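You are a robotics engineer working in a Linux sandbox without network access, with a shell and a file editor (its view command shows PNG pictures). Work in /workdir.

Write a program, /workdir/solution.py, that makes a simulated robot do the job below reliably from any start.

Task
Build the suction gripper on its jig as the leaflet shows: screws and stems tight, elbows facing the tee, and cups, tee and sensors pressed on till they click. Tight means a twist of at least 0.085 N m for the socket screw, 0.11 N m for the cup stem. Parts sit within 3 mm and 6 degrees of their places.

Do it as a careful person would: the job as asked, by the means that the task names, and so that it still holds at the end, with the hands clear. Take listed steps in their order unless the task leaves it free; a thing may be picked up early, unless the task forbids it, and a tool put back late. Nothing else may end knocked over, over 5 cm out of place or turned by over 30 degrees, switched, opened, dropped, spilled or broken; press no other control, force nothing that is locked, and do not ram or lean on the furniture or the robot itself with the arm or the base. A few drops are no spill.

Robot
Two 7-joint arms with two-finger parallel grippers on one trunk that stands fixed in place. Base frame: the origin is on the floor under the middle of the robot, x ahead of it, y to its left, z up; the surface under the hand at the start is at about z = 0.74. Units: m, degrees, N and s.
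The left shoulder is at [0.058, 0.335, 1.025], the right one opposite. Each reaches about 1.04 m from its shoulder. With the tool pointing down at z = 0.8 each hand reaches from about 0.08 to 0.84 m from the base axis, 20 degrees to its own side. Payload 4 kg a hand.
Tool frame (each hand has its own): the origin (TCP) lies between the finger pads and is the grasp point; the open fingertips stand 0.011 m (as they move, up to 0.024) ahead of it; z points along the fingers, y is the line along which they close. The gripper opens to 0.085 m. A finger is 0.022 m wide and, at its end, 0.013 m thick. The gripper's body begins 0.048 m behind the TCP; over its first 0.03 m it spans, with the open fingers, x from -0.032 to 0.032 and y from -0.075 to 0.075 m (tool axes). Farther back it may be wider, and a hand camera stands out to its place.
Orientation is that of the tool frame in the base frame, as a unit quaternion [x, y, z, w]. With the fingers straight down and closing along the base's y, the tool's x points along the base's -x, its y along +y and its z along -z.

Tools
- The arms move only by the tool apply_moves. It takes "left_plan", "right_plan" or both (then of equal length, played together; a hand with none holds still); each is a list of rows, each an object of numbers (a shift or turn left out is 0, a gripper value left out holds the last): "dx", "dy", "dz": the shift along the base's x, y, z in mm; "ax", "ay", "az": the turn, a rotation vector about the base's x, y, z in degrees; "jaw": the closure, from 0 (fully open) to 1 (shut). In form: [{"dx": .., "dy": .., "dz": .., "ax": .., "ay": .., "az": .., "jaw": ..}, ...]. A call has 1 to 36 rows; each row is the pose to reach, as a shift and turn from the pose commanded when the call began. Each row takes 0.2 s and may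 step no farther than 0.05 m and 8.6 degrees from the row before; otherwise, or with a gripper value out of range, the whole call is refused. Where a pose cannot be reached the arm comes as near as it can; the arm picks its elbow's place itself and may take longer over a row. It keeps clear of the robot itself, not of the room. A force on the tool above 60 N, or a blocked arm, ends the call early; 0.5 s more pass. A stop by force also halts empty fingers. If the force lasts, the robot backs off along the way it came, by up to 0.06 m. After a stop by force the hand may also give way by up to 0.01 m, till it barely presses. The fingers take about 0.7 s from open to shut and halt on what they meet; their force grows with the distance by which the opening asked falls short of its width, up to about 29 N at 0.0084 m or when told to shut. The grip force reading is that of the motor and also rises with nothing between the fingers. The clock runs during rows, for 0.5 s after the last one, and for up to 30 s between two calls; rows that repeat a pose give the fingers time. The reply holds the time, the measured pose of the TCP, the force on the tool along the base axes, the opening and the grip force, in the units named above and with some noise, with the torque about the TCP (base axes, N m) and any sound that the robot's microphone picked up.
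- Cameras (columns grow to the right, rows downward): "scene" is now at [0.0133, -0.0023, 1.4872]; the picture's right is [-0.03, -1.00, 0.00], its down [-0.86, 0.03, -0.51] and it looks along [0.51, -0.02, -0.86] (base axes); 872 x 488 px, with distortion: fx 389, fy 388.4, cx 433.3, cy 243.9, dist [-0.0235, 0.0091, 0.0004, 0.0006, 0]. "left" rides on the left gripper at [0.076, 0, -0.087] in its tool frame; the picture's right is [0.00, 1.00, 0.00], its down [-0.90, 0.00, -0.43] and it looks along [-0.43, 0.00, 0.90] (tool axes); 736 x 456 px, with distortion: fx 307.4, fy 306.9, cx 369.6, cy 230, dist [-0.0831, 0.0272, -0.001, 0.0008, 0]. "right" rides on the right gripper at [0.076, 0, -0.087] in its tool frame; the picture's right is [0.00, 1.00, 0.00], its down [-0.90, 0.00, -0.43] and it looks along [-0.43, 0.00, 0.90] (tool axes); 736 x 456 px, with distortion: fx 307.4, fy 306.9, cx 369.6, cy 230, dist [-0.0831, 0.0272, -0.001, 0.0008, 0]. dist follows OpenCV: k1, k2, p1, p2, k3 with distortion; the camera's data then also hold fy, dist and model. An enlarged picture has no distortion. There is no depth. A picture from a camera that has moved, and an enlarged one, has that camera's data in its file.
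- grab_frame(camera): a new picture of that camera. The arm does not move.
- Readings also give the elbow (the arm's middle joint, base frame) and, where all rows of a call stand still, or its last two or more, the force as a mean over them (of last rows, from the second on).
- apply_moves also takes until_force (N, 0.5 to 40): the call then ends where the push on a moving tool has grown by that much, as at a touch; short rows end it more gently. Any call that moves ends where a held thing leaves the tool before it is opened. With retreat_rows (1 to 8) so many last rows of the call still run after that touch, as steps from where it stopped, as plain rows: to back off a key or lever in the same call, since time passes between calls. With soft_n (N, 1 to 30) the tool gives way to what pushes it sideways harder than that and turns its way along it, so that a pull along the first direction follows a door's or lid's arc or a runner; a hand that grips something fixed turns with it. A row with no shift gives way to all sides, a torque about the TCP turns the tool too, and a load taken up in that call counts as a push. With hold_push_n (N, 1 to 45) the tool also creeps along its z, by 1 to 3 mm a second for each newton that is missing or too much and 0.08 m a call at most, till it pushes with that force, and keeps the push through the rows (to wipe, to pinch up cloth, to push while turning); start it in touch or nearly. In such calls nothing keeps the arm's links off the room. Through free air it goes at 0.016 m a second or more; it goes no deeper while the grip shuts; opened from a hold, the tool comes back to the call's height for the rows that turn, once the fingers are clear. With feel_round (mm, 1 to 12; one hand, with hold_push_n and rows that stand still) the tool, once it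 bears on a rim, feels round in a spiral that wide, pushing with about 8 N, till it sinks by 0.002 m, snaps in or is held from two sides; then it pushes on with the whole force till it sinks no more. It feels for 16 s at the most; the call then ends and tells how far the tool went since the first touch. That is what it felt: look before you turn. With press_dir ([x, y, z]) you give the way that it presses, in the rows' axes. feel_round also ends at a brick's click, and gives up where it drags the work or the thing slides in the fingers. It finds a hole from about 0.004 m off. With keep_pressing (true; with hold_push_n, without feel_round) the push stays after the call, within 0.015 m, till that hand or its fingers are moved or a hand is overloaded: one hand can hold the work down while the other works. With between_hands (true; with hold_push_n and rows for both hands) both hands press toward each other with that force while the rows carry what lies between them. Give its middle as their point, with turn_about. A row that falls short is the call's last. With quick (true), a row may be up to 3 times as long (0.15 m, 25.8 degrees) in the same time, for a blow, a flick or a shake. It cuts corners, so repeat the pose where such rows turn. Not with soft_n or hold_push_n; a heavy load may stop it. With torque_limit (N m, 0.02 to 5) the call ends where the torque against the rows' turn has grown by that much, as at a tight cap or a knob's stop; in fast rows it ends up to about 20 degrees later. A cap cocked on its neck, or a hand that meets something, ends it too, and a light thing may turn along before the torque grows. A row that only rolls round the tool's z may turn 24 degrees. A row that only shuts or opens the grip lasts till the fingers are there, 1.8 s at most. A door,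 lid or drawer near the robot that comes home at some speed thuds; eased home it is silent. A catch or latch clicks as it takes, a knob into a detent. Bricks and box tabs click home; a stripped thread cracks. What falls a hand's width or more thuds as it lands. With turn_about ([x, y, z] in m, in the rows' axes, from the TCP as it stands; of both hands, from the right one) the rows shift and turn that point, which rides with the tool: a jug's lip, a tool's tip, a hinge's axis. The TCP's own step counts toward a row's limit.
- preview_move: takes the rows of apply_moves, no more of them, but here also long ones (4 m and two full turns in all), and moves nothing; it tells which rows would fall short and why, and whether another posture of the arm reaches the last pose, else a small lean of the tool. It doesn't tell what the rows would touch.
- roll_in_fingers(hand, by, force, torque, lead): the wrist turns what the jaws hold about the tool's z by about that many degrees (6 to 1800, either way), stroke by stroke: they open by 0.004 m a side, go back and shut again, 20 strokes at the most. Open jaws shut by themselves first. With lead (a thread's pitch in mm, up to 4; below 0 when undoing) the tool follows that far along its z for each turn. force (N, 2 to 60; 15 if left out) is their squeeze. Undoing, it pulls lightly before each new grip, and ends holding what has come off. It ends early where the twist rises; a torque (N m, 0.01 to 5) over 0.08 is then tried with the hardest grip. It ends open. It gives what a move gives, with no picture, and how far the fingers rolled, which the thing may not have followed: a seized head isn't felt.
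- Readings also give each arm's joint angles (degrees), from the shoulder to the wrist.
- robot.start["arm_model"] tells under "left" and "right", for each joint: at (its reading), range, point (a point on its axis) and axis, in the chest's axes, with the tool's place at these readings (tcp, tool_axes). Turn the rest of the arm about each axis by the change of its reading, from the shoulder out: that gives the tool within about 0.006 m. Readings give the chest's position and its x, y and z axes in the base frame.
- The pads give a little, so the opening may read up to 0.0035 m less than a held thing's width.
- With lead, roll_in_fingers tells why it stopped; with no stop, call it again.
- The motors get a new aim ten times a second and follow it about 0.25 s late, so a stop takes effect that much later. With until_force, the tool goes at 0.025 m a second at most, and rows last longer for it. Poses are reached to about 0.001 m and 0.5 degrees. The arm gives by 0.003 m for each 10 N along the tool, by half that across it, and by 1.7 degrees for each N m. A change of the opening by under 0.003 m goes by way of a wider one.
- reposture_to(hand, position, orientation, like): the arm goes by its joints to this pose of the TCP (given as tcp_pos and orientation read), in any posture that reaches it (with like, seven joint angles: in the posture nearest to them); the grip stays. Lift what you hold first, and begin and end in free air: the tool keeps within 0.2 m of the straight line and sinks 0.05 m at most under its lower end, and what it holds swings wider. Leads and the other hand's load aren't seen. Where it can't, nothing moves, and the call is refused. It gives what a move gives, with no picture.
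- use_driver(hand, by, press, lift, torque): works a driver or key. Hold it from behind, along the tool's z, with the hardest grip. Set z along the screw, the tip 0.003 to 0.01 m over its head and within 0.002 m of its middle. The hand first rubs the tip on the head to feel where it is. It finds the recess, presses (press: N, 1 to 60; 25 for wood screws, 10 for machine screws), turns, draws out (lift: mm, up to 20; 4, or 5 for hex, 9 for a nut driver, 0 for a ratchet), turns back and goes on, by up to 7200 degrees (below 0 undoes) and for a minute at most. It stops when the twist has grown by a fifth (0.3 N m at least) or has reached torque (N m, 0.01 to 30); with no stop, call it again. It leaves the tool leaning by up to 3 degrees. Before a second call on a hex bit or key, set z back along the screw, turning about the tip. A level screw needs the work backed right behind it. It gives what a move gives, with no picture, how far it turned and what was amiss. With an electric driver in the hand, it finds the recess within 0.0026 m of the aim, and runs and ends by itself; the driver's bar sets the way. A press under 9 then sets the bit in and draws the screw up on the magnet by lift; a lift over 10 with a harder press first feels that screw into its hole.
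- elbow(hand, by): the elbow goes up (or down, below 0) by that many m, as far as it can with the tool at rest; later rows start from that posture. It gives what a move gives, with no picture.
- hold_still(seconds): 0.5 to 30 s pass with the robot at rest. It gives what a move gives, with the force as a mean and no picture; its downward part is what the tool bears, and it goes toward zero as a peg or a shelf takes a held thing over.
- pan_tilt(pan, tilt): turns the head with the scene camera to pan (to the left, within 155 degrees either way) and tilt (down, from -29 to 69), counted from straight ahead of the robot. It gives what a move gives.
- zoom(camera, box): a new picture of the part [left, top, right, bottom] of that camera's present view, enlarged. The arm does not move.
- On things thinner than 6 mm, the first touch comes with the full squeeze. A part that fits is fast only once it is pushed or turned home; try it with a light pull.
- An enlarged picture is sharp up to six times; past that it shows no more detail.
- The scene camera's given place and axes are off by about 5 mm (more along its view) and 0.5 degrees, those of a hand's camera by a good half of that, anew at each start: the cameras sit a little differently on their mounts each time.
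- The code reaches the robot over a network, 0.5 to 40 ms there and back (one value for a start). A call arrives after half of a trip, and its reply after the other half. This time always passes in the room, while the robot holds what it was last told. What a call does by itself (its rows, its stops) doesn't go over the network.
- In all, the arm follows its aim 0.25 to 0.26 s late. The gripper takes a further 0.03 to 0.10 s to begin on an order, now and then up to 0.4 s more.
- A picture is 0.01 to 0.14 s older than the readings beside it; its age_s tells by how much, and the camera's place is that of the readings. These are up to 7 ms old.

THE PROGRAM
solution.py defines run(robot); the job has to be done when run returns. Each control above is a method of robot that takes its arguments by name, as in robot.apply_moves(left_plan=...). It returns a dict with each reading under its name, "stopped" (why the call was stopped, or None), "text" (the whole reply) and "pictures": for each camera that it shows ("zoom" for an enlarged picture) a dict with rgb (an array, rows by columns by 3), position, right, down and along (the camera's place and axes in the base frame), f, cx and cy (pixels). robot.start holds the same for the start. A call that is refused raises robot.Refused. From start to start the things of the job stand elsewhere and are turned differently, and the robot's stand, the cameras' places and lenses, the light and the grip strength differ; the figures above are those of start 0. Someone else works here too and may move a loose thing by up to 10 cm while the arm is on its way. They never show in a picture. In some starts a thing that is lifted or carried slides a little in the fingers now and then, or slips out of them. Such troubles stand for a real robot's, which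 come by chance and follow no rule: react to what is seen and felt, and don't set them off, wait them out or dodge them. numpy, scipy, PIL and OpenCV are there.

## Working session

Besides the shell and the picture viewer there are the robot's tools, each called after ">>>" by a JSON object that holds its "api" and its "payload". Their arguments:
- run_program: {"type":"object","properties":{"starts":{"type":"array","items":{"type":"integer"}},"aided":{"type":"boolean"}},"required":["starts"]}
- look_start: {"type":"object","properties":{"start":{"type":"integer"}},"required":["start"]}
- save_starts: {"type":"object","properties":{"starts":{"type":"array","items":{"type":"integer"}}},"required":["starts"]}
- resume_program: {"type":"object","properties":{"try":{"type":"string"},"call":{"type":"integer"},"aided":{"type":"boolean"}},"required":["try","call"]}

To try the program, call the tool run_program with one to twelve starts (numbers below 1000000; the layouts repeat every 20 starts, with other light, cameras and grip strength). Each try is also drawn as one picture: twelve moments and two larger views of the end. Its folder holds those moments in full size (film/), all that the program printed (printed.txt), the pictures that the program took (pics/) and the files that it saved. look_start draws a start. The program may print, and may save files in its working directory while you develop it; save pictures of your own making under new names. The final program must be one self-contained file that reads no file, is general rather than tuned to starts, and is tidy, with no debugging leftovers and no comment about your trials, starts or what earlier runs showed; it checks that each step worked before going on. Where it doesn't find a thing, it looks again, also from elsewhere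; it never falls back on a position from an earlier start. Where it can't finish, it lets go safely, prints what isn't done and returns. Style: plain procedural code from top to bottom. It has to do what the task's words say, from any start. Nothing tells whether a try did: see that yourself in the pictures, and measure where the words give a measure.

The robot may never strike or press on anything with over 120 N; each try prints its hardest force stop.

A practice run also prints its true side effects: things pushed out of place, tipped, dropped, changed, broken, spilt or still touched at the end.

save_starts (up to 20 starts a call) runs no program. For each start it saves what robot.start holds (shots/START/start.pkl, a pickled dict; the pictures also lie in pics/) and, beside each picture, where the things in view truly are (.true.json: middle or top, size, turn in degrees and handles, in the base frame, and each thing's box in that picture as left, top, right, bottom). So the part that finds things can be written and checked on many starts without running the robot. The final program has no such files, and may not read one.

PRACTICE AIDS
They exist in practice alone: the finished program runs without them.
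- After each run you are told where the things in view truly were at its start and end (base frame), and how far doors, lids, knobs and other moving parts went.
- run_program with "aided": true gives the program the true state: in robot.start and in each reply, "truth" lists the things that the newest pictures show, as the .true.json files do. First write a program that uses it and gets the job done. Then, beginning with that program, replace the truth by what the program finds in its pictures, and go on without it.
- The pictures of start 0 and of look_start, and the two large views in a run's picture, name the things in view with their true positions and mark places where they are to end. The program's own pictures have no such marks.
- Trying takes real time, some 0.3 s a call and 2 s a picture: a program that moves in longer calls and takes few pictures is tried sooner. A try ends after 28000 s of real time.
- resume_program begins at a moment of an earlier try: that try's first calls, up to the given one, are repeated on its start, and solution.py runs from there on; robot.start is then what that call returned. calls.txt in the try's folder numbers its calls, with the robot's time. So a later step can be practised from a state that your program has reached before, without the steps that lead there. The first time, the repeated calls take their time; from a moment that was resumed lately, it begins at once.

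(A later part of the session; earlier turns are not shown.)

```bash
cd /workdir && cat src/c_vision.py src/d_arms.py
```

```text
# ---------------------------------------------------------------- finding shapes in pictures

HUES = {RED: (5, 20, 0.4), GREEN: (140, 40, 0.3), BLUE: (213, 25, 0.42), BRASS: (40, 35, 0.2), ORANGE: (26, 18, 0.45)}


def project(picture, points):
    local = carried(inv(picture["camera"]), points)
    return local[..., :2] / np.maximum(local[..., 2:], 1.0) * picture["f"] + picture["centre"]


def sampled(image, pixels, border=cv2.BORDER_CONSTANT):
    pixels = np.clip(pixels, -9999, 9999).astype(np.float32)
    return cv2.remap(image, pixels[..., 0], pixels[..., 1], cv2.INTER_LINEAR, borderMode=border)


def pixels_per_mm(picture, point):
    return picture["f"] / max(carried(inv(picture["camera"]), point)[2], 1.0)


def drawn(picture, edges, frame):
    """Where these edges fall in the picture, and their directions there."""
    pixels = project(picture, carried(frame, edges[:, :3]))
    return pixels, unit(project(picture, carried(frame, edges[:, :3] + 0.1 * edges[:, 3:6])) - pixels)


def within(picture, pixels, margin=4):
    return ((pixels > margin) & (pixels < np.array(picture["rgb"].shape[1::-1]) - margin)).all(-1)


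def tones(picture):
    if "tones" not in picture:
        picture["tones"] = cv2.GaussianBlur(np.sqrt(picture["rgb"].astype(np.float32) + 4), (0, 0), 1.0)
    return picture["tones"]


def edge_field(picture):
    """For each pixel, the doubled direction of the edge there, weak ones counting almost as strong ones."""
    if "field" not in picture:
        across, along = (cv2.Sobel(tones(picture), cv2.CV_32F, *order) / 8 for order in ((1, 0), (0, 1)))
        field = np.dstack([(across ** 2 - along ** 2).sum(2), 2 * (across * along).sum(2)])
        strength = np.sqrt(norm(field, axis=2, keepdims=True)) + 1e-6
        picture["field"] = field / (strength * (strength + 0.25))
    return picture["field"]


def colour_map(picture, colour):
    """How well each pixel fits that colour, from 0 to 1."""
    if colour not in picture:
        smooth = cv2.GaussianBlur(picture["rgb"].astype(np.float32) / 255, (0, 0), 0.8)
        hue, saturation, value = cv2.split(cv2.cvtColor(smooth, cv2.COLOR_RGB2HSV))
        if colour == DARK:
            match = np.clip((0.55 - value / np.percentile(value, 75)) / 0.15, 0, 1)
        else:
            wanted, width, least = HUES[colour]
            match = np.clip(2 - 2 * abs(wrapped(hue - wanted)) / width, 0, 1) * np.clip((saturation - least) / 0.15, 0, 1)
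        picture[colour] = match.astype(np.float32)
    return picture[colour]


def searched(picture, shape, guesses, shifts, step, screen=NOTHING):
    """How well the shape fits the picture at each shift (rows) of each guess (columns)."""
    eye, view = picture["camera"][:3, 3], inv(picture["camera"])
    centre = carried(guesses[0], middle(shape))
    blur = max(0.5 * step * pixels_per_mm(picture, centre + shifts.mean(0)), 0.7)
    field = cv2.GaussianBlur(edge_field(picture), (0, 0), blur) * np.float32(np.hypot(1, blur / 2))
    cells = np.unique(np.round((shifts - shifts.mean(0)) / (0.25 * norm(centre + shifts.mean(0) - eye))),
                      axis=0, return_inverse=True)[1].ravel()
    scores = np.zeros((len(shifts), len(guesses)))
    for cell in range(cells.max() + 1):
        mean = shifts[cells == cell].mean(0)
        moves = ((shifts[cells == cell] - mean) @ view[:3, :3].T).astype(np.float32)[:, None]

        def swept(points):
            local = carried(view @ frame, points).astype(np.float32) + moves
            return local[..., :2] * (np.float32(picture["f"]) / np.maximum(local[..., 2:], 1)) + picture["centre"]

        for i, guess in enumerate(guesses):
            frame = nudged(guess, mean)
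            edges = outline(shape, frame, eye, screen, 140)
            pixels, directions = drawn(picture, edges, frame)
            edges, directions = edges[within(picture, pixels, -20)], directions[within(picture, pixels, -20)]
            if len(edges) < 10:
                continue
            doubled = np.c_[directions[:, 1] ** 2 - directions[:, 0] ** 2, -2 * directions[:, 0] * directions[:, 1]]
            score = (sampled(field, swept(edges[:, :3])) * doubled).sum((1, 2)) / max(len(edges), 30)
            skin = coloured_skin(shape, frame, eye, screen)
            matches = [sampled(colour_map(picture, colour), swept(skin[skin[:, 6] == colour, :3])).mean(1)
                       for colour in np.unique(skin[:, 6])]
            fit = np.mean(matches, 0) if matches else float((shape["skin"][:, 6] == PLAIN).all())
            scores[cells == cell, i] = score * (0.25 + 0.75 * fit)
    return scores


def coloured_skin(shape, frame, eye, screen):
    own_eye = carried(inv(frame), eye)
    skin = shape["skin"][shape["skin"][:, 6] != PLAIN]
    skin = thinned(skin[(unit(own_eye - skin[:, :3]) * skin[:, 3:6]).sum(1) > 0.25], 60)
    skin = skin[in_sight(skin[:, :3], own_eye, shape["planes"])]
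    return skin[in_sight(carried(frame, skin[:, :3]), eye, screen["planes"])]


def best_of(scores, guesses, shifts):
    shift, guess = np.unravel_index(scores.argmax(), scores.shape)
    return nudged(guesses[guess], shifts[shift]), scores.max()


def peaks(scores, guesses, shifts, apart, count):
    """The best few poses with their scores, no two of them on one level nearer to each other than apart."""
    for _ in range(count):
        yield best_of(scores, guesses, shifts)
        offsets = shifts - shifts[scores.max(1).argmax()]
        scores[(norm(offsets, axis=1) < apart) & (abs(offsets[:, 2]) < 3)] = 0


def best_match(picture, shape, guesses, shifts, step, screen=NOTHING):
    return best_of(searched(picture, shape, guesses, shifts, step, screen), guesses, shifts)


def edge_offsets(picture, pixels, directions, reach):
    """How far beside each pixel the picture has an edge of that direction, and whether it has one."""
    normals = directions[:, ::-1] * (1, -1)
    steps = np.arange(-reach - 2, reach + 2.01, 0.5)
    line = pixels[:, None] + steps[None, :, None] * normals[:, None]
    profile = sum(sampled(tones(picture), line + aside * directions[:, None], cv2.BORDER_REPLICATE)
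                  for aside in (-3, -1.5, 0, 1.5, 3)) / 5
    slope = 2 * norm(ndimage.gaussian_filter1d(profile, 1.2, axis=1, order=1, mode="nearest"), axis=2)
    before, here, after = slope[:, 3:-5], slope[:, 4:-4], slope[:, 5:-3]
    merit = np.where((here >= before) & (here >= after) & (here > 0.07), here / (here + 0.3), 0)
    best = np.argmax(merit * np.exp(-(steps[4:-4] / reach) ** 2), axis=1)
    rows = np.arange(len(pixels))
    before, here, after = before[rows, best], here[rows, best], after[rows, best]
    offsets = steps[4:-4][best] + 0.25 * (before - after) / np.minimum(before - 2 * here + after, -1e-6)
    return offsets, normals, merit[rows, best] * within(picture, pixels)


def fitted(pictures, shape, guess, slack, screen=NOTHING, reach=2.0, prior=None):
    """Moves the shape from the guess on to the edges in the pictures.

    slack holds how far it may be from the prior: three shifts and three turns along the outer axes.
    Gives the pose, and the share of the shape's visible edges that the pictures bear out.
    """
    prior = guess if prior is None else prior
    slack = np.maximum(np.array(slack, float), 1e-3)
    frame, share = guess, 0.0
    for stage in (1.0, 0.6, 0.35, 0.15, 0.0):
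        rows, wants, merits, widths = [], [], [], []
        for picture in pictures:
            edges = outline(shape, frame, picture["camera"][:3, 3], screen, 900)
            pixels, directions = drawn(picture, edges, frame)
            shown = within(picture, pixels)
            if shown.sum() < 6:
                continue
            edges, pixels, directions = edges[shown], pixels[shown], directions[shown]
            points = carried(frame, edges[:, :3])
            scale = pixels_per_mm(picture, points.mean(0))
            width = max(stage * reach * scale, 0.45 * scale, 2.0)
            offsets, normals, merit = edge_offsets(picture, pixels, directions, np.ceil(width))
            pull = np.stack([((project(picture, points + axis * 0.01) - pixels) * normals).sum(1) * 100
                             for axis in np.eye(3)], 1)
            rows.append(np.c_[pull, np.radians(np.cross(points - frame[:3, 3], pull))])
            wants.append(offsets)
            merits.append(merit)
            widths.append(np.full(len(merit), width))
        if not rows:
            return guess, 0.0
        rows, wants, merits, widths = (np.concatenate(item) for item in (rows, wants, merits, widths))
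        astray = np.r_[frame[:3, 3] - prior[:3, 3], turn_between(prior, frame)]
        step = np.zeros(6)
        for _ in range(8):
            weights = merits / (1 + (3 * (wants - rows @ step) / widths) ** 2) ** 2 / widths ** 2
            weights *= min(1.0, 150 / len(weights))
            step = np.linalg.solve(rows.T * weights @ rows + np.diag(slack ** -2),
                                   rows.T * weights @ wants - astray / slack ** 2)
        frame = nudged(frame, step[:3], step[3:])
        share = float(np.mean(np.minimum(merits * 2.5, 1) * (np.abs(wants - rows @ step) < widths - 0.9)))
    return frame, share


# ---------------------------------------------------------------- the arms

HANDS = ("left", "right")
SIDE = dict(left=1, right=-1)
OTHER = dict(left="right", right="left")
WIDE = 85.0
TRAVEL = 965.0
AIMS = {}


def act(control, **arguments):
    reply = getattr(STATE["robot"], control)(**arguments)
    if "left_tcp_pos" in reply:
        STATE["reading"] = reply
    for line in reply["text"].splitlines():
        if "heard" in line and ("snap" in line or "click" in line):
            STATE["clicked"] = True
    return reply


def reading(hand, name):
    return np.array(STATE["reading"][f"{hand}_{name}"], float)


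def measured(hand):
    result = pose(*reading(hand, "tcp_pos") * 1000)
    result[:3, :3] = Rotation.from_quat(reading(hand, "orientation")).as_matrix()
    return result


def note_aim(hand, aim=None, doubt=None):
    """Keeps track of the pose last commanded, which lies nearer to the truth than a reading does.

    After a stop it is only known from the readings; doubt is its variance in square mm.
    """
    now = measured(hand)
    if aim is None or norm(now[:3, 3] - aim[:3, 3]) > 5 or norm(turn_between(now, aim)) > 2:
        AIMS[hand] = now, 0.4
    else:
        doubt = AIMS[hand][1] if doubt is None else doubt
        gain = doubt / (doubt + 0.6)
        AIMS[hand] = nudged(aim, gain * (now[:3, 3] - aim[:3, 3])), doubt * (1 - gain)


def tool(hand):
    """The best estimate of the tool's pose."""
    aim, doubt = AIMS[hand]
    now = measured(hand)
    return nudged(now, (aim[:3, 3] - now[:3, 3]) * 0.4 / (doubt + 0.6))


def opening(hand):
    return float(reading(hand, "opening")) * 1000


def downward(x, y, z, yaw):
    return pose(x, y, z, yaw, 180)


def tool_yaw(frame):
    return heading(frame[:3, 1]) - 90


def tip(width):
    """How far the fingertips stand ahead of the tool's origin at this opening."""
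    return np.sqrt(57.15 ** 2 - (width / 2 - 5.9) ** 2) - 32.77


def rectangle(x, inner, outer, z):
    return np.array([[-x, inner, z], [x, inner, z], [x, outer, z], [-x, outer, z]], float)


@functools.lru_cache
def gripper(width):
    """The hand as a shape in its tool frame."""
    inner, end = width / 2, tip(width)
    finger = joined(box(-11, 11, inner, inner + 14, end - 8, end),
                    prism(rectangle(11, inner, inner + 36, end - 32), rectangle(11, inner, inner + 14, end - 8)),
                    prism(rectangle(20, inner, 79, -35), rectangle(20, inner, inner + 36, max(end - 31, -34))),
                    box(-20, 20, inner, 79, -48, -35))
    return joined(finger, placed(finger, pose(yaw=180)), box(-38, 38, -76, 76, -140, -48),
                  box(-55, -38, -40, 40, -140, -55), box(38, 100, -22, 22, -140, -82), box(-55, 55, -55, 55, -290, -140))


def fingers(width):
    """The two fingers alone, which is all of the hand that can hide things from its camera."""
    return dict(NOTHING, planes=gripper(round(width, 1))["planes"][:8])


def jaw(width):
    return float(np.clip((85.3 - width) / 85.7, 0, 1))


def posture(hand, goal, margin=8):
    """Joint angles for the pose, with a margin for the last joint, or None.

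    The elbow is up, the arm off the trunk, and the wrist bent downward, as the elbow swings round where it straightens.
    """
    model = STATE["robot"].start["arm_model"][hand]
    joints = np.array(model["point"]) * 1000
    upper, fore = norm(joints[3] - joints[1]), norm(joints[5] - joints[3])
    shoulder = joints[1] + np.array(STATE["robot"].start["chest position"]) * 1000
    wrist = goal[:3, 3] - goal[:3, 2] * norm(np.array(model["tcp"]) * 1000 - joints[5])
    span, trunk = wrist - shoulder, 120 + 0.4 * max(-SIDE[hand] * wrist[1] - 100, 0)
    if wrist[0] < trunk or not abs(upper - fore) + 1 < norm(span) < upper + fore - 12:
        return None
    bend = 180 - np.degrees(np.arccos((upper ** 2 + fore ** 2 - span @ span) / (2 * upper * fore)))
    lift = np.degrees(np.arcsin(fore * np.sin(np.radians(bend)) / norm(span)))
    limits = np.array(model["range"], float) + np.outer((4, 4, 4, 1, 4, 4, margin), (1, -1))
    limits[4], limits[5, 0] = (-100, 100), 12
    for swivel in (20, 35, 5, 50, -10):
        arm = Rotation.from_euler("ZYZ", [heading(span), angle_between(span, (0, 0, 1)), -SIDE[hand] * swivel],
                                  degrees=True) * Rotation.from_euler("y", -lift, degrees=True)
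        rest = (arm * Rotation.from_euler("y", bend, degrees=True)).inv() * Rotation.from_matrix(goal[:3, :3])
        angles = np.r_[arm.as_euler("ZYZ", degrees=True), bend, rest.as_euler("ZYZ", degrees=True) + (0, 0, 180)]
        angles = wrapped(angles * (-SIDE[hand], 1, SIDE[hand], 1, SIDE[hand], 1, SIDE[hand]))
        if (angles > limits[:, 0]).all() and (angles < limits[:, 1]).all():
            return angles
    return None


def row(shift=(0, 0, 0), turn=(0, 0, 0), width=None):
    result = dict(zip(("dx", "dy", "dz", "ax", "ay", "az"), map(float, (*shift, *turn))))
    return result if width is None else dict(result, jaw=jaw(width))


def play(hand, rows, **options):
    reply = act("apply_moves", **{f"{hand}_plan": rows}, **options)
    last = [rows[-1][key] for key in ("dx", "dy", "dz", "ax", "ay", "az")]
    if reply["stopped"] or {"hold_push_n", "turn_about"} & set(options):
        note_aim(hand)
    elif any(last):
        note_aim(hand, nudged(AIMS[hand][0], last[:3], last[3:]))
    return reply


def route(start, goal, step=40.0, spin=0.0):
    """The poses on the straight way to the goal. A wide spin tells which way round the tool is to roll."""
    spin = spin - turn_between(start @ pose(yaw=-spin), goal) @ goal[:3, 2] if abs(spin) > 90 else 0.0
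    rest = turn_between(start @ pose(yaw=-spin), goal)
    shift = goal[:3, 3] - start[:3, 3]
    count = int(max(norm(shift) / step, (abs(spin) + norm(rest)) / 8.2)) + 1
    return [nudged(start @ pose(yaw=-spin * part), shift * part, rest * part)
            for part in np.arange(1, count + 1) / count]


def follow(hand, poses, width=None, **options):
    """Moves the tool through the poses till it is stopped or falls short, and gives the last reply."""
    poses = list(poses)
    while True:
        start, rows = AIMS[hand][0], []
        while poses and len(rows) < 36 and norm(turn_between(start, poses[0])) < 170:
            frame = poses.pop(0)
            rows.append(row(frame[:3, 3] - start[:3, 3], turn_between(start, frame), width))
        reply = play(hand, rows, **options)
        if reply["stopped"] or not poses or not arrived(hand, frame, 5, 2):
            return reply


def glide(hand, *stations, width=None, step=40.0, **options):
    """Moves the tool straight from station to station."""
    poses = []
    for start, goal in zip((AIMS[hand][0], *stations), stations):
        poses += route(start, goal, step) + [goal] * ("until_force" not in options)
    return follow(hand, poses, width, **options)


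def arrived(hand, goal, shift=3.0, turn=2.0):
    return norm(tool(hand)[:3, 3] - goal[:3, 3]) < shift and norm(turn_between(tool(hand), goal)) < turn


def swing(hand, goal):
    """Rises and goes through free air by the joints, which also brings the elbow back to its place."""
    angles = posture(hand, goal)
    rise(hand)
    if tool(hand)[2, 3] < TRAVEL - 40:
        return False
    try:
        act("reposture_to", hand=hand, position=(goal[:3, 3] / 1000).tolist(),
            orientation=Rotation.from_matrix(goal[:3, :3]).as_quat().tolist(),
            **({} if angles is None else dict(like=angles.tolist())))
        note_aim(hand, goal, 0.0)
    except STATE["robot"].Refused:
        glide(hand, goal)
    return arrived(hand, goal, 30, 15)


def aloft(hand, frame):
    """The pose at the height for travel, drawn in toward the robot as far as the arm's reach demands."""
    frame = at_height(frame, max(TRAVEL, frame[2, 3]))
    inward = unit(np.array([60, 335 * SIDE[hand], frame[2, 3]]) - frame[:3, 3])
    nearer = (nudged(frame, inward * step) for step in range(0, 91, 15))
    return next((near for near in nearer if posture(hand, near, 0) is not None), frame)


def rise(hand):
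    """Lifts the tool to the height for travel; if the arm is in its own way, then farther out and upright."""
    start = tool(hand)
    for goal in (start, downward(start[0, 3] + 40, *start[1:3, 3], tool_yaw(start))):
        if tool(hand)[2, 3] < TRAVEL - 10:
            glide(hand, aloft(hand, goal))


def park(hand):
    goal = downward(370, 450 * SIDE[hand], 980, 30 * SIDE[hand])
    if not arrived(hand, goal, 10, 10):
        swing(hand, goal)


def travel(hand, goal, width):
    """Brings the empty hand to a pose from above, with the other hand out of the way."""
    park(OTHER[hand])
    if swing(hand, aloft(hand, goal)):
        glide(hand, goal, width=width)
    return arrived(hand, goal)


def set_opening(hand, width):
    """Opens or shuts the fingers; 0 gives the hardest grip."""
    play(hand, [row(width=width if width else -1)])
    return opening(hand)


# ---------------------------------------------------------------- the cameras

NOMINAL_MOUNT = pose(76, 0, -87, pitch=-25.52) @ pose(yaw=90)
MOUNTS = dict(left=NOMINAL_MOUNT, right=NOMINAL_MOUNT, scene=np.eye(4))
FINGER_MARKS = ((11, 1.52, -25, 11, 1.52, 4), (11, 6.55, -25, 11, 6.55, 4), (11, 1.5, -26.5, 11, 7, -26.5),
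                (-11, 0, -20, -11, 0, 2), (-6, 0, 11, 6, 0, 11))


def camera_pose(data):
    result = np.eye(4)
    result[:3] = np.c_[data["right"], data["down"], data["along"], np.array(data["position"]) * 1000]
    return result


def photo(camera, point=None, span=None):
    """A picture without distortion; with a point, enlarged till it shows about span mm from top to bottom there."""
    lens = STATE["robot"].start["pictures"][camera]
    size = np.array(lens["rgb"].shape[1::-1], float)
    middle, half = size / 2, size / 2
    if point is not None:
        local = carried(inv(tool(camera) @ MOUNTS[camera] if camera in HANDS else camera_pose(lens)), point)
        aside = local[:2] / local[2]
        half = size / 2 * np.clip(span / local[2] * lens["f"] / size[1], 1 / 6, 1)
        middle = aside * (1 + lens.get("dist", [0])[0] * min(aside @ aside, 1)) * lens["f"] + (lens["cx"], lens["cy"])
        middle = np.clip(middle, half, size - half)
    data = act("zoom", camera=camera, box=[*(middle - half).tolist(), *(middle + half).tolist()])["pictures"]["zoom"]
    picture = dict(rgb=np.asarray(data["rgb"]), f=data["f"], centre=np.array([data["cx"], data["cy"]]), source=camera,
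                   hands={hand: measured(hand) for hand in HANDS})
    if camera not in HANDS:
        return dict(picture, camera=MOUNTS[camera] @ camera_pose(data))
    holder = camera_pose(data) @ inv(NOMINAL_MOUNT)
    holder = nudged(holder, (tool(camera)[:3, 3] - holder[:3, 3]) * 0.7, turn_between(holder, tool(camera)) / 2)
    return dict(picture, tool=holder, camera=holder @ MOUNTS[camera], opening=opening(camera))


def hiding(picture, point, without=(), radius=120):
    """What may stand in the way in this picture of the place."""
    near = others(point, radius, without)
    hand = picture["source"]
    return joined(near, placed(fingers(picture["opening"]), picture["tool"])) if hand in HANDS else near


def calibrate(hand):
    """Finds where the hand's camera really sits, from the edges of the open fingers in its pictures."""
    inner = opening(hand) / 2
    marks = both(lambda s: lines((1, 0, -1), 1.0, *(((x0, s * (inner + y0), z0), (x1, s * (inner + y1), z1))
                 for x0, y0, z0, x1, y1, z1 in FINGER_MARKS)))
    lens = pose(*NOMINAL_MOUNT[:3, 3])
    marks = placed(marks, inv(lens))
    pictures = [dict(photo(hand, carried(tool(hand), (4, side * (inner + 3), -8)), 42), camera=NOMINAL_MOUNT)
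                for side in (-1, 1)]
    shifts = np.vstack([grid(11, 0.8) + (0, 0, z) for z in np.arange(-14, 14.1, 0.8)])
    scores = sum(searched(picture, marks, [lens], shifts, 0.8) for picture in pictures)
    seen, share = fitted(pictures, marks, nudged(lens, shifts[scores.argmax()]), (4, 4, 4, 0.3, 0.3, 0.3),
                         reach=1.0, prior=lens)
    MOUNTS[hand] = lens @ inv(seen) @ NOMINAL_MOUNT
    return share
```

```bash
cd /workdir && cat src/e_survey.py
```

```text
# ---------------------------------------------------------------- finding the things

# How well a part has to fit its pictures, from 0 to 2.
POSSIBLE, LIKELY, SURE = 0.58, 0.8, 1.2


def overview():
    """Enlarged pictures of the whole work area from the head, with both arms out of the way."""
    for hand in HANDS:
        park(hand)
    return [photo("scene", point, 290) for point in STATE["views"]]


def work_area(step):
    ticks = np.meshgrid(np.arange(-175, 350, step), np.arange(-440, 480, step), [0.0])
    return np.array(ticks).reshape(3, -1).T + THINGS["jig"][:3, 3]


def size_of(kind):
    return norm(np.ptp(SHAPES[kind]["corners"], axis=0))


def search_step(kind):
    return dict(bar=6.0, block=4.0).get(kind, 2.5)


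def centred(kind, frame):
    """The part's shape about its middle, and the pose of that middle."""
    centre = pose(*middle(SHAPES[kind]))
    return placed(SHAPES[kind], inv(centre)), frame @ centre


def fitted_part(pictures, kind, frame, slack, screen, reach=2.0):
    shape, guess = centred(kind, frame)
    seen, share = fitted(pictures, shape, guess, slack, screen, reach)
    return seen @ inv(guess) @ frame, share


def fittest(*found):
    """The best of some pairs of a fit and a pose."""
    return max(found, key=lambda pair: pair[0])


def pixels_from(marks):
    return cv2.distanceTransform((~marks).astype(np.uint8), cv2.DIST_L2, 3)


def known_marks(picture):
    """The pixels that known things take up: the edges of the big flat ones, and all of the others and of the hands."""
    eye, marks = picture["camera"][:3, 3], np.zeros(picture["rgb"].shape[:2], np.uint8)
    screen, wholes = joined(*BODIES.values()), []
    for name, body in BODIES.items():
        if name in ("jig", "tray", "rest", "block", "bar"):
            pixels = project(picture, outline(body, np.eye(4), eye, screen, 1500)[:, :3])
            marks[tuple(pixels[within(picture, pixels, 0)].astype(int).T[::-1])] = 1
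        else:
            wholes.append(body["centre"] + 1.06 * (body["corners"] - body["centre"]))
    for hand, frame in picture["hands"].items():
        pieces = carried(frame, gripper(WIDE)["corners"]).reshape(-1, 8, 3)
        wholes += list(pieces[:8] if hand == picture["source"] else pieces)
    for corners in wholes:
        cv2.fillConvexPoly(marks, cv2.convexHull(project(picture, corners).astype(np.int32)), 1)
    return marks > 0


def unexplained(picture, point, keep=0.0):
    """The picture with only that share of its edge field kept at the things that are known, and a map of the rest."""
    free = pixels_from(known_marks(picture)) > 2.5 * pixels_per_mm(picture, point)
    return dict(picture, field=edge_field(picture) * np.maximum(free, keep, dtype=np.float32)[..., None], free=free)


def colours_of(kind):
    return set(SHAPES[kind]["skin"][:, 6]) - {PLAIN}


def novelty(picture, kind, point):
    """For each pixel, how much there is round it of the part's colours and of edges that do not all run one way."""
    blur = functools.partial(cv2.GaussianBlur, ksize=(0, 0), sigmaX=pixels_per_mm(picture, point) * size_of(kind) / 4)
    field = picture["field"] * np.clip((norm(picture["field"], axis=2, keepdims=True) - 0.45) / 0.3, 0, 1)
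    result = blur(norm(field, axis=2)) - norm(blur(field), axis=2) + 0.2 * (kind == "bar")
    for colour in colours_of(kind):
        share = blur(colour_map(picture, colour) * picture["free"])
        result *= 3 * share if kind == "bar" else 0.3 + np.minimum(10 * share, 1)
    return result


def spots(kind, pictures, points, least, before=None):
    """The places near these points where the pictures show something unknown like that part, the likeliest first."""
    places, centre = free_places(kind, points) + (0, 0, 6), points.mean(0)
    planes, scores = joined(*BODIES.values())["planes"], np.zeros(len(places))
    for i, picture in enumerate(pictures):
        merit = novelty(unexplained(picture, centre), kind, centre) - (novelty(before[i], kind, centre) if before else 0)
        scores = np.maximum(scores, ndimage.map_coordinates(merit, project(picture, places).T[::-1], order=1))
    found = []
    while scores.max() > least and len(found) < 6:
        best = places[scores.argmax()]
        shown = in_sight(best[None] + (0, 0, 4), pictures[0]["camera"][:3, 3], planes)[0]
        scores[norm(places - best, axis=1) < (15 + size_of(kind) / 2 if shown else 6)] = 0
        found += [best] * int(shown)
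    return found


def find_fixture(name, picture, centre, yaws, radius, step):
    guesses = [pose(*centre[:2], TABLE, yaw) for yaw in yaws]
    frame, _ = best_match(picture, SHAPES[name], guesses, grid(radius, step), step)
    frame, share = fitted([picture], SHAPES[name], frame, (2 * step, 2 * step, 0, 0, 0, 4), reach=step)
    put(name, frame)
    return share > 0.3


def measure_fixture(name, hand):
    """Looks at the jig or the tray from close by."""
    frame = THINGS[name]
    travel(hand, downward(*frame[:2, 3] + (15, 0), TRAVEL - 30, 0), WIDE)
    picture = photo(hand, frame[:3, 3], 300)
    screen = hiding(picture, frame[:3, 3], [name])
    frame, _ = best_match(picture, SHAPES[name], [nudged(frame, turn=(0, 0, a)) for a in (-2, 0, 2)], grid(30, 2), 2, screen)
    frame, share = fitted([picture], SHAPES[name], frame, (3, 3, 0, 0, 0, 2), screen)
    put(name, frame)
    return share > 0.4


def find_loose_part(name, pictures):
    """Looks for a part that stands upright on the mat, or for the bar on its rest, and notes the likeliest one."""
    kind, found = kind_of(name), [(0.14, None)]
    shape, step = SHAPES[kind], search_step(kind)
    guesses = ways_to_rest(kind, (0, 0), np.degrees(2.6 * step / size_of(kind)))
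    places = free_places(kind, work_area(step))
    places = places[places[:, 2] == TABLE + 16 * (kind == "bar")]
    outward = [abs(project(picture, places) / picture["rgb"].shape[1::-1] - 0.5).max(1) for picture in pictures]
    for i, picture in enumerate(pictures):
        shifts = places[(np.argmin(outward, axis=0) == i) & (outward[i] < 0.5)]
        centre, screen = shifts.mean(0), hiding(picture, shifts.mean(0), radius=400)
        for colour in sorted(colours_of(kind))[:1]:
            apart = pixels_from(colour_map(picture, colour) > 0.3) / pixels_per_mm(picture, centre)
            shifts = shifts[ndimage.map_coordinates(apart, project(picture, shifts + (0, 0, 5)).T[::-1], order=0) < 12]
        if len(shifts):
            scores = searched(unexplained(picture, centre), shape, guesses, shifts, step)
            for frame, score in peaks(scores, guesses, shifts, 8 * step, 10):
                shown = in_sight(carried(frame, shape["corners"]), picture["camera"][:3, 3], screen["planes"])
                if score > 0.15 and shown.mean() > 0.4:
                    frame, share = fitted_part([picture], kind, frame, (6, 6, 0, 0, 0, 8), screen, 1.5 * step)
                    found.append((score * share, frame))
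    frame = fittest(*found)[1]
    if frame is not None:
        put(name, frame)
        if name == "bar":
            put("rest", at_height(frame, TABLE))


def survey():
    """Sets up the cameras and finds all things. Tells whether the jig and the tray were found."""
    for hand in HANDS:
        park(hand)
        set_opening(hand, WIDE)
        calibrate(hand)
    MOUNTS["scene"] = np.eye(4)
    wide, near = photo("scene"), photo("scene", (450, 0, TABLE), 620)
    if not find_fixture("jig", near, (450, 0), range(60, 121, 5), 260, 6):
        return False
    if not find_fixture("tray", near, THINGS["jig"][:2, 3] + (40, 230), range(-44, 45, 4), 150, 6):
        return False
    STATE["views"] = [THINGS["jig"][:3, 3] + (x, y, 0) for x in (-35, 170) for y in (-280, 0, 280)]
    pictures = overview()
    rough = THINGS["jig"][:3, 3] + THINGS["tray"][:3, 3]
    if not (measure_fixture("tray", "left") and measure_fixture("jig", "left")):
        return False

    centre = pose(*(THINGS["jig"][:3, 3] + THINGS["tray"][:3, 3]) / 2)
    known = placed(joined(BODIES["jig"], BODIES["tray"]), inv(centre))
    seen, _ = fitted([near, *pictures], known, pose(*rough / 2), (10, 10, 8, 0.5, 0.5, 0.7), reach=6)
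    MOUNTS["scene"] = centre @ inv(seen)
    for picture in (wide, *pictures):
        picture["camera"] = MOUNTS["scene"] @ picture["camera"]

    note_assembly(THINGS["jig"])
    find_fixture("leaflet", wide, THINGS["jig"][:2, 3] + (270, 0), range(-30, 31, 3), 220, 8)
    put("neighbour", pose(*THINGS["jig"][:3, 3]))
    for name, slot in TRAY_SLOTS.items():
        put(name, THINGS["tray"] @ pose(*slot))
    for name in LOOSE:
        find_loose_part(name, pictures)
    STATE["overview"] = [unexplained(picture, point) for picture, point in zip(pictures, STATE["views"])]
    return True


def fit_of(kind, score, share):
    """How well a part fits, from 0 to 2. A dowel is so small and plain that much else looks like it."""
    return score + min(share, 2 * score) - 0.2 * (kind == "dowel")


def matched(picture, kind, frame, radius, turns, screen):
    """Finds the part within that radius and those turns of a pose. Gives its pose, and how well it fits."""
    shape, guess = centred(kind, frame)
    guesses = [nudged(guess, turn=(0, 0, angle)) for angle in turns]
    seen, score = best_match(picture, shape, guesses, grid(radius, 1), 1, screen)
    seen, share = fitted([picture], shape, seen, (2, 2, 0, 0, 0, 8), screen, 1.5)
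    return seen @ inv(guess) @ frame, fit_of(kind, score, share)


def look(hand, name):
    """Measures a part from close by, near where it was thought to be. Tells whether it is there, unless hidden."""
    kind, centre = kind_of(name), BODIES[name]["centre"]
    picture = photo(hand, centre, min(size_of(kind) + 50, 190))
    screen = hiding(picture, centre, [name])
    if in_sight(BODIES[name]["corners"], picture["camera"][:3, 3], screen["planes"]).mean() < 0.25:
        return True
    span = 0 if kind in ROUND and lean(THINGS[name]) < 10 else 30 if kind == "stem" else 12
    turns = np.linspace(-span, span, 1 + 2 * int(span * size_of(kind) / 250))
    frame, fit = matched(picture, kind, THINGS[name], 14, turns, screen)
    if fit > POSSIBLE:
        put(name, frame)
    return fit > POSSIBLE


def viewpoints(point):
    """Pairs of a hand and a pose from which its camera sees the place, from one side after another."""
    hand = "left" if point[1] > THINGS["jig"][1, 3] - 60 else "right"
    for yaw in (0, 90, 180, 45, 135, -90, -135):
        goal = downward(*point[:2], TRAVEL - 25, yaw * SIDE[hand]) @ pose(x=55)
        eye = carried(goal, MOUNTS[hand][:3, 3])
        if (posture(hand, goal) is not None and clearance(gripper(WIDE), goal) > 10
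                and in_sight(np.array([point]), eye, others(point, 150)["planes"])[0]):
            yield hand, goal


def agreement(pictures, kind, frame, share, screen):
    """How well the pictures bear out the part at this pose."""
    corners = carried(frame, SHAPES[kind]["corners"])
    weights = [(in_sight(corners, picture["camera"][:3, 3], screen["planes"])
                & within(picture, project(picture, corners))).mean() + 0.01 for picture in pictures]
    scores = [best_match(picture, SHAPES[kind], [frame], grid(1.5, 0.75), 1, screen)[1] for picture in pictures]
    return fit_of(kind, np.average(scores, weights=weights), share) * min(max(weights) / 0.6, 1)


def likely_poses(kind, pictures, shifts, attitudes, turn, each):
    """The rough poses that fit the pictures best, so many for each attitude at the most."""
    step, found = search_step(kind) * 0.8, []
    for attitude in attitudes:
        guesses = ways_to_rest(kind, attitude, min(np.degrees(turn * step / size_of(kind)), 20))
        scores = sum(searched(picture, SHAPES[kind], guesses, shifts, step) for picture in pictures)
        found += peaks(scores, guesses, shifts, 3 * step, each)
    return [frame for frame, _ in sorted(found, key=lambda pair: -pair[1])[:8]]


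def settled(kind, frame, without):
    """The pose raised out of whatever the part seems to be sunk into, if a little will do."""
    raised = (nudged(frame, (0, 0, z)) for z in np.arange(0, 4.1, 0.5))
    return next((near for near in raised if clearance(SHAPES[kind], near, without) > -0.3), frame)


def rated(kind, pictures, guess, movable, free):
    """Fits the part to the pictures from a guess, free or on its level. Gives how well it fits, and its pose."""
    step, screen = search_step(kind), others(guess[:3, 3], 150, movable)
    slack, reach = ((4, 4, 3, 10, 10, 10), 1.6 * step) if free else ((4, 4, 0, 0, 0, 8), 1.2 * step)
    frame, share = fitted_part(pictures, kind, guess, slack, screen, reach)
    without = ["rest", *movable] + ["tray"] * int(lean(frame) < 20)
    overlap = max(-2 - clearance(SHAPES[kind], frame, without), 0)
    return agreement(pictures, kind, frame, share, screen) - 0.1 * free - 0.06 * overlap, settled(kind, frame, without)


def recognised(kind, pictures, point, radius, movable):
    """How well the part fits near the point, and its pose: flat, or propped against something, or caught anyhow."""
    part, best = PARTS[kind], (0.0, None)
    shifts = free_places(kind, point + grid(radius, search_step(kind) * 0.8))
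    pictures = [unexplained(picture, point, 0.35) for picture in pictures]
    for attitudes, turn, each, ways in (([(0, 0), *part.fallen], 2.6, 3, (False, True)), (part.propped, 4, 2, [True])):
        if len(shifts) and best[0] < SURE:
            guesses = likely_poses(kind, pictures, shifts, attitudes, turn, each)
            best = fittest(best, *(rated(kind, pictures, guess, movable, free) for guess in guesses for free in ways))
    centre, last = pose(*middle(SHAPES[kind])), 0.35
    while last < best[0] < LIKELY + 0.2:
        last, frame = best[0] + 0.02, best[1] @ centre
        guesses = [nudged(frame, (0, 0, z), 15 * axis) @ inv(centre) for z in (-3, 3) for axis in around(6, 1, 0)]
        best = fittest(best, *(rated(kind, pictures, guess, movable, True) for guess in guesses))
    return best


def examine(name, point, again=True):
    """Looks at a place from two sides. Gives how well the part fits there, and its pose.

    A doubtful fit away from the middle of the pictures gets a look of its own.
    """
    kind, pictures = kind_of(name), []
    radius = 18 + size_of(kind) / 5
    for hand, goal in itertools.islice(viewpoints(point), 2):
        travel(hand, goal, WIDE)
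        pictures.append(photo(hand, point, size_of(kind) + 2 * radius + 10))
    movable = [other for other in LOOSE if other not in BUILT and size_of(kind) > 75]
    fit, frame = recognised(kind, pictures, point, radius, movable) if pictures else (0.0, None)
    centre = point if frame is None else carried(frame, middle(SHAPES[kind]))
    if again and 0.4 < fit < SURE and norm((centre - point)[:2]) > radius / 2:
        return fittest((fit, frame), examine(name, centre, False))
    return fit, frame


def spots_from_hand(kind, point, sides, least):
    for hand, goal in itertools.islice(viewpoints(np.array([*point[:2], TABLE + 150])), *sides):
        travel(hand, goal, WIDE)
        point = np.array([*point[:2], TABLE + 20])
        yield from spots(kind, [photo(hand, point, 300)], point + grid(150, 3), least)


def rounds_of_leads(kind, last):
    """Places at which a part that has gone may be, in rounds: near where it was last, from the head, and all over."""
    yield spots_from_hand(kind, last, [1], 0.05)
    pictures = overview()
    yield spots(kind, pictures, work_area(3), 0.02, STATE["overview"])
    yield spots_from_hand(kind, THINGS["jig"][:3, 3], [3], 0.04)
    yield spots(kind, pictures, work_area(3), 0.02)
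    yield spots_from_hand(kind, last, [1, 4], 0.015)
    for point in sorted(work_area(200) + (90, 60, 0), key=lambda point: norm(point - last)):
        yield spots_from_hand(kind, point, [1], 0.04)


def search(name, failures):
    """Looks for a part that is not where it was, and notes its pose. Tells whether it was found.

    Each failure to grip it at a place makes that place less likely. A loose part that was thought to be
    in the same place must have been pushed off, and is forgotten.
    """
    kind, visited, best = kind_of(name), [], (0.0, None)
    for count, leads in enumerate(rounds_of_leads(kind, LAST_SEEN.get(name, THINGS["jig"][:3, 3]))):
        for point in leads:
            if all(norm(point - other) > 12 for other in visited):
                visited.append(point)
                fit, frame = examine(name, point)
                doubt = 0.08 * sum(norm((place - point)[:2]) < 25 for place in failures)
                best = fittest(best, (fit - min(doubt, 0.3), frame))
            if best[0] > LIKELY:
                break
        if best[0] > (LIKELY if count < 2 else POSSIBLE):
            put(name, best[1])
            for other in [other for other in LOOSE if other in THINGS and other not in (name, *BUILT)]:
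                if distance(SHAPES[kind], THINGS[name], BODIES[other]) < -2.5:
                    forget(other)
            return True
    return False
```

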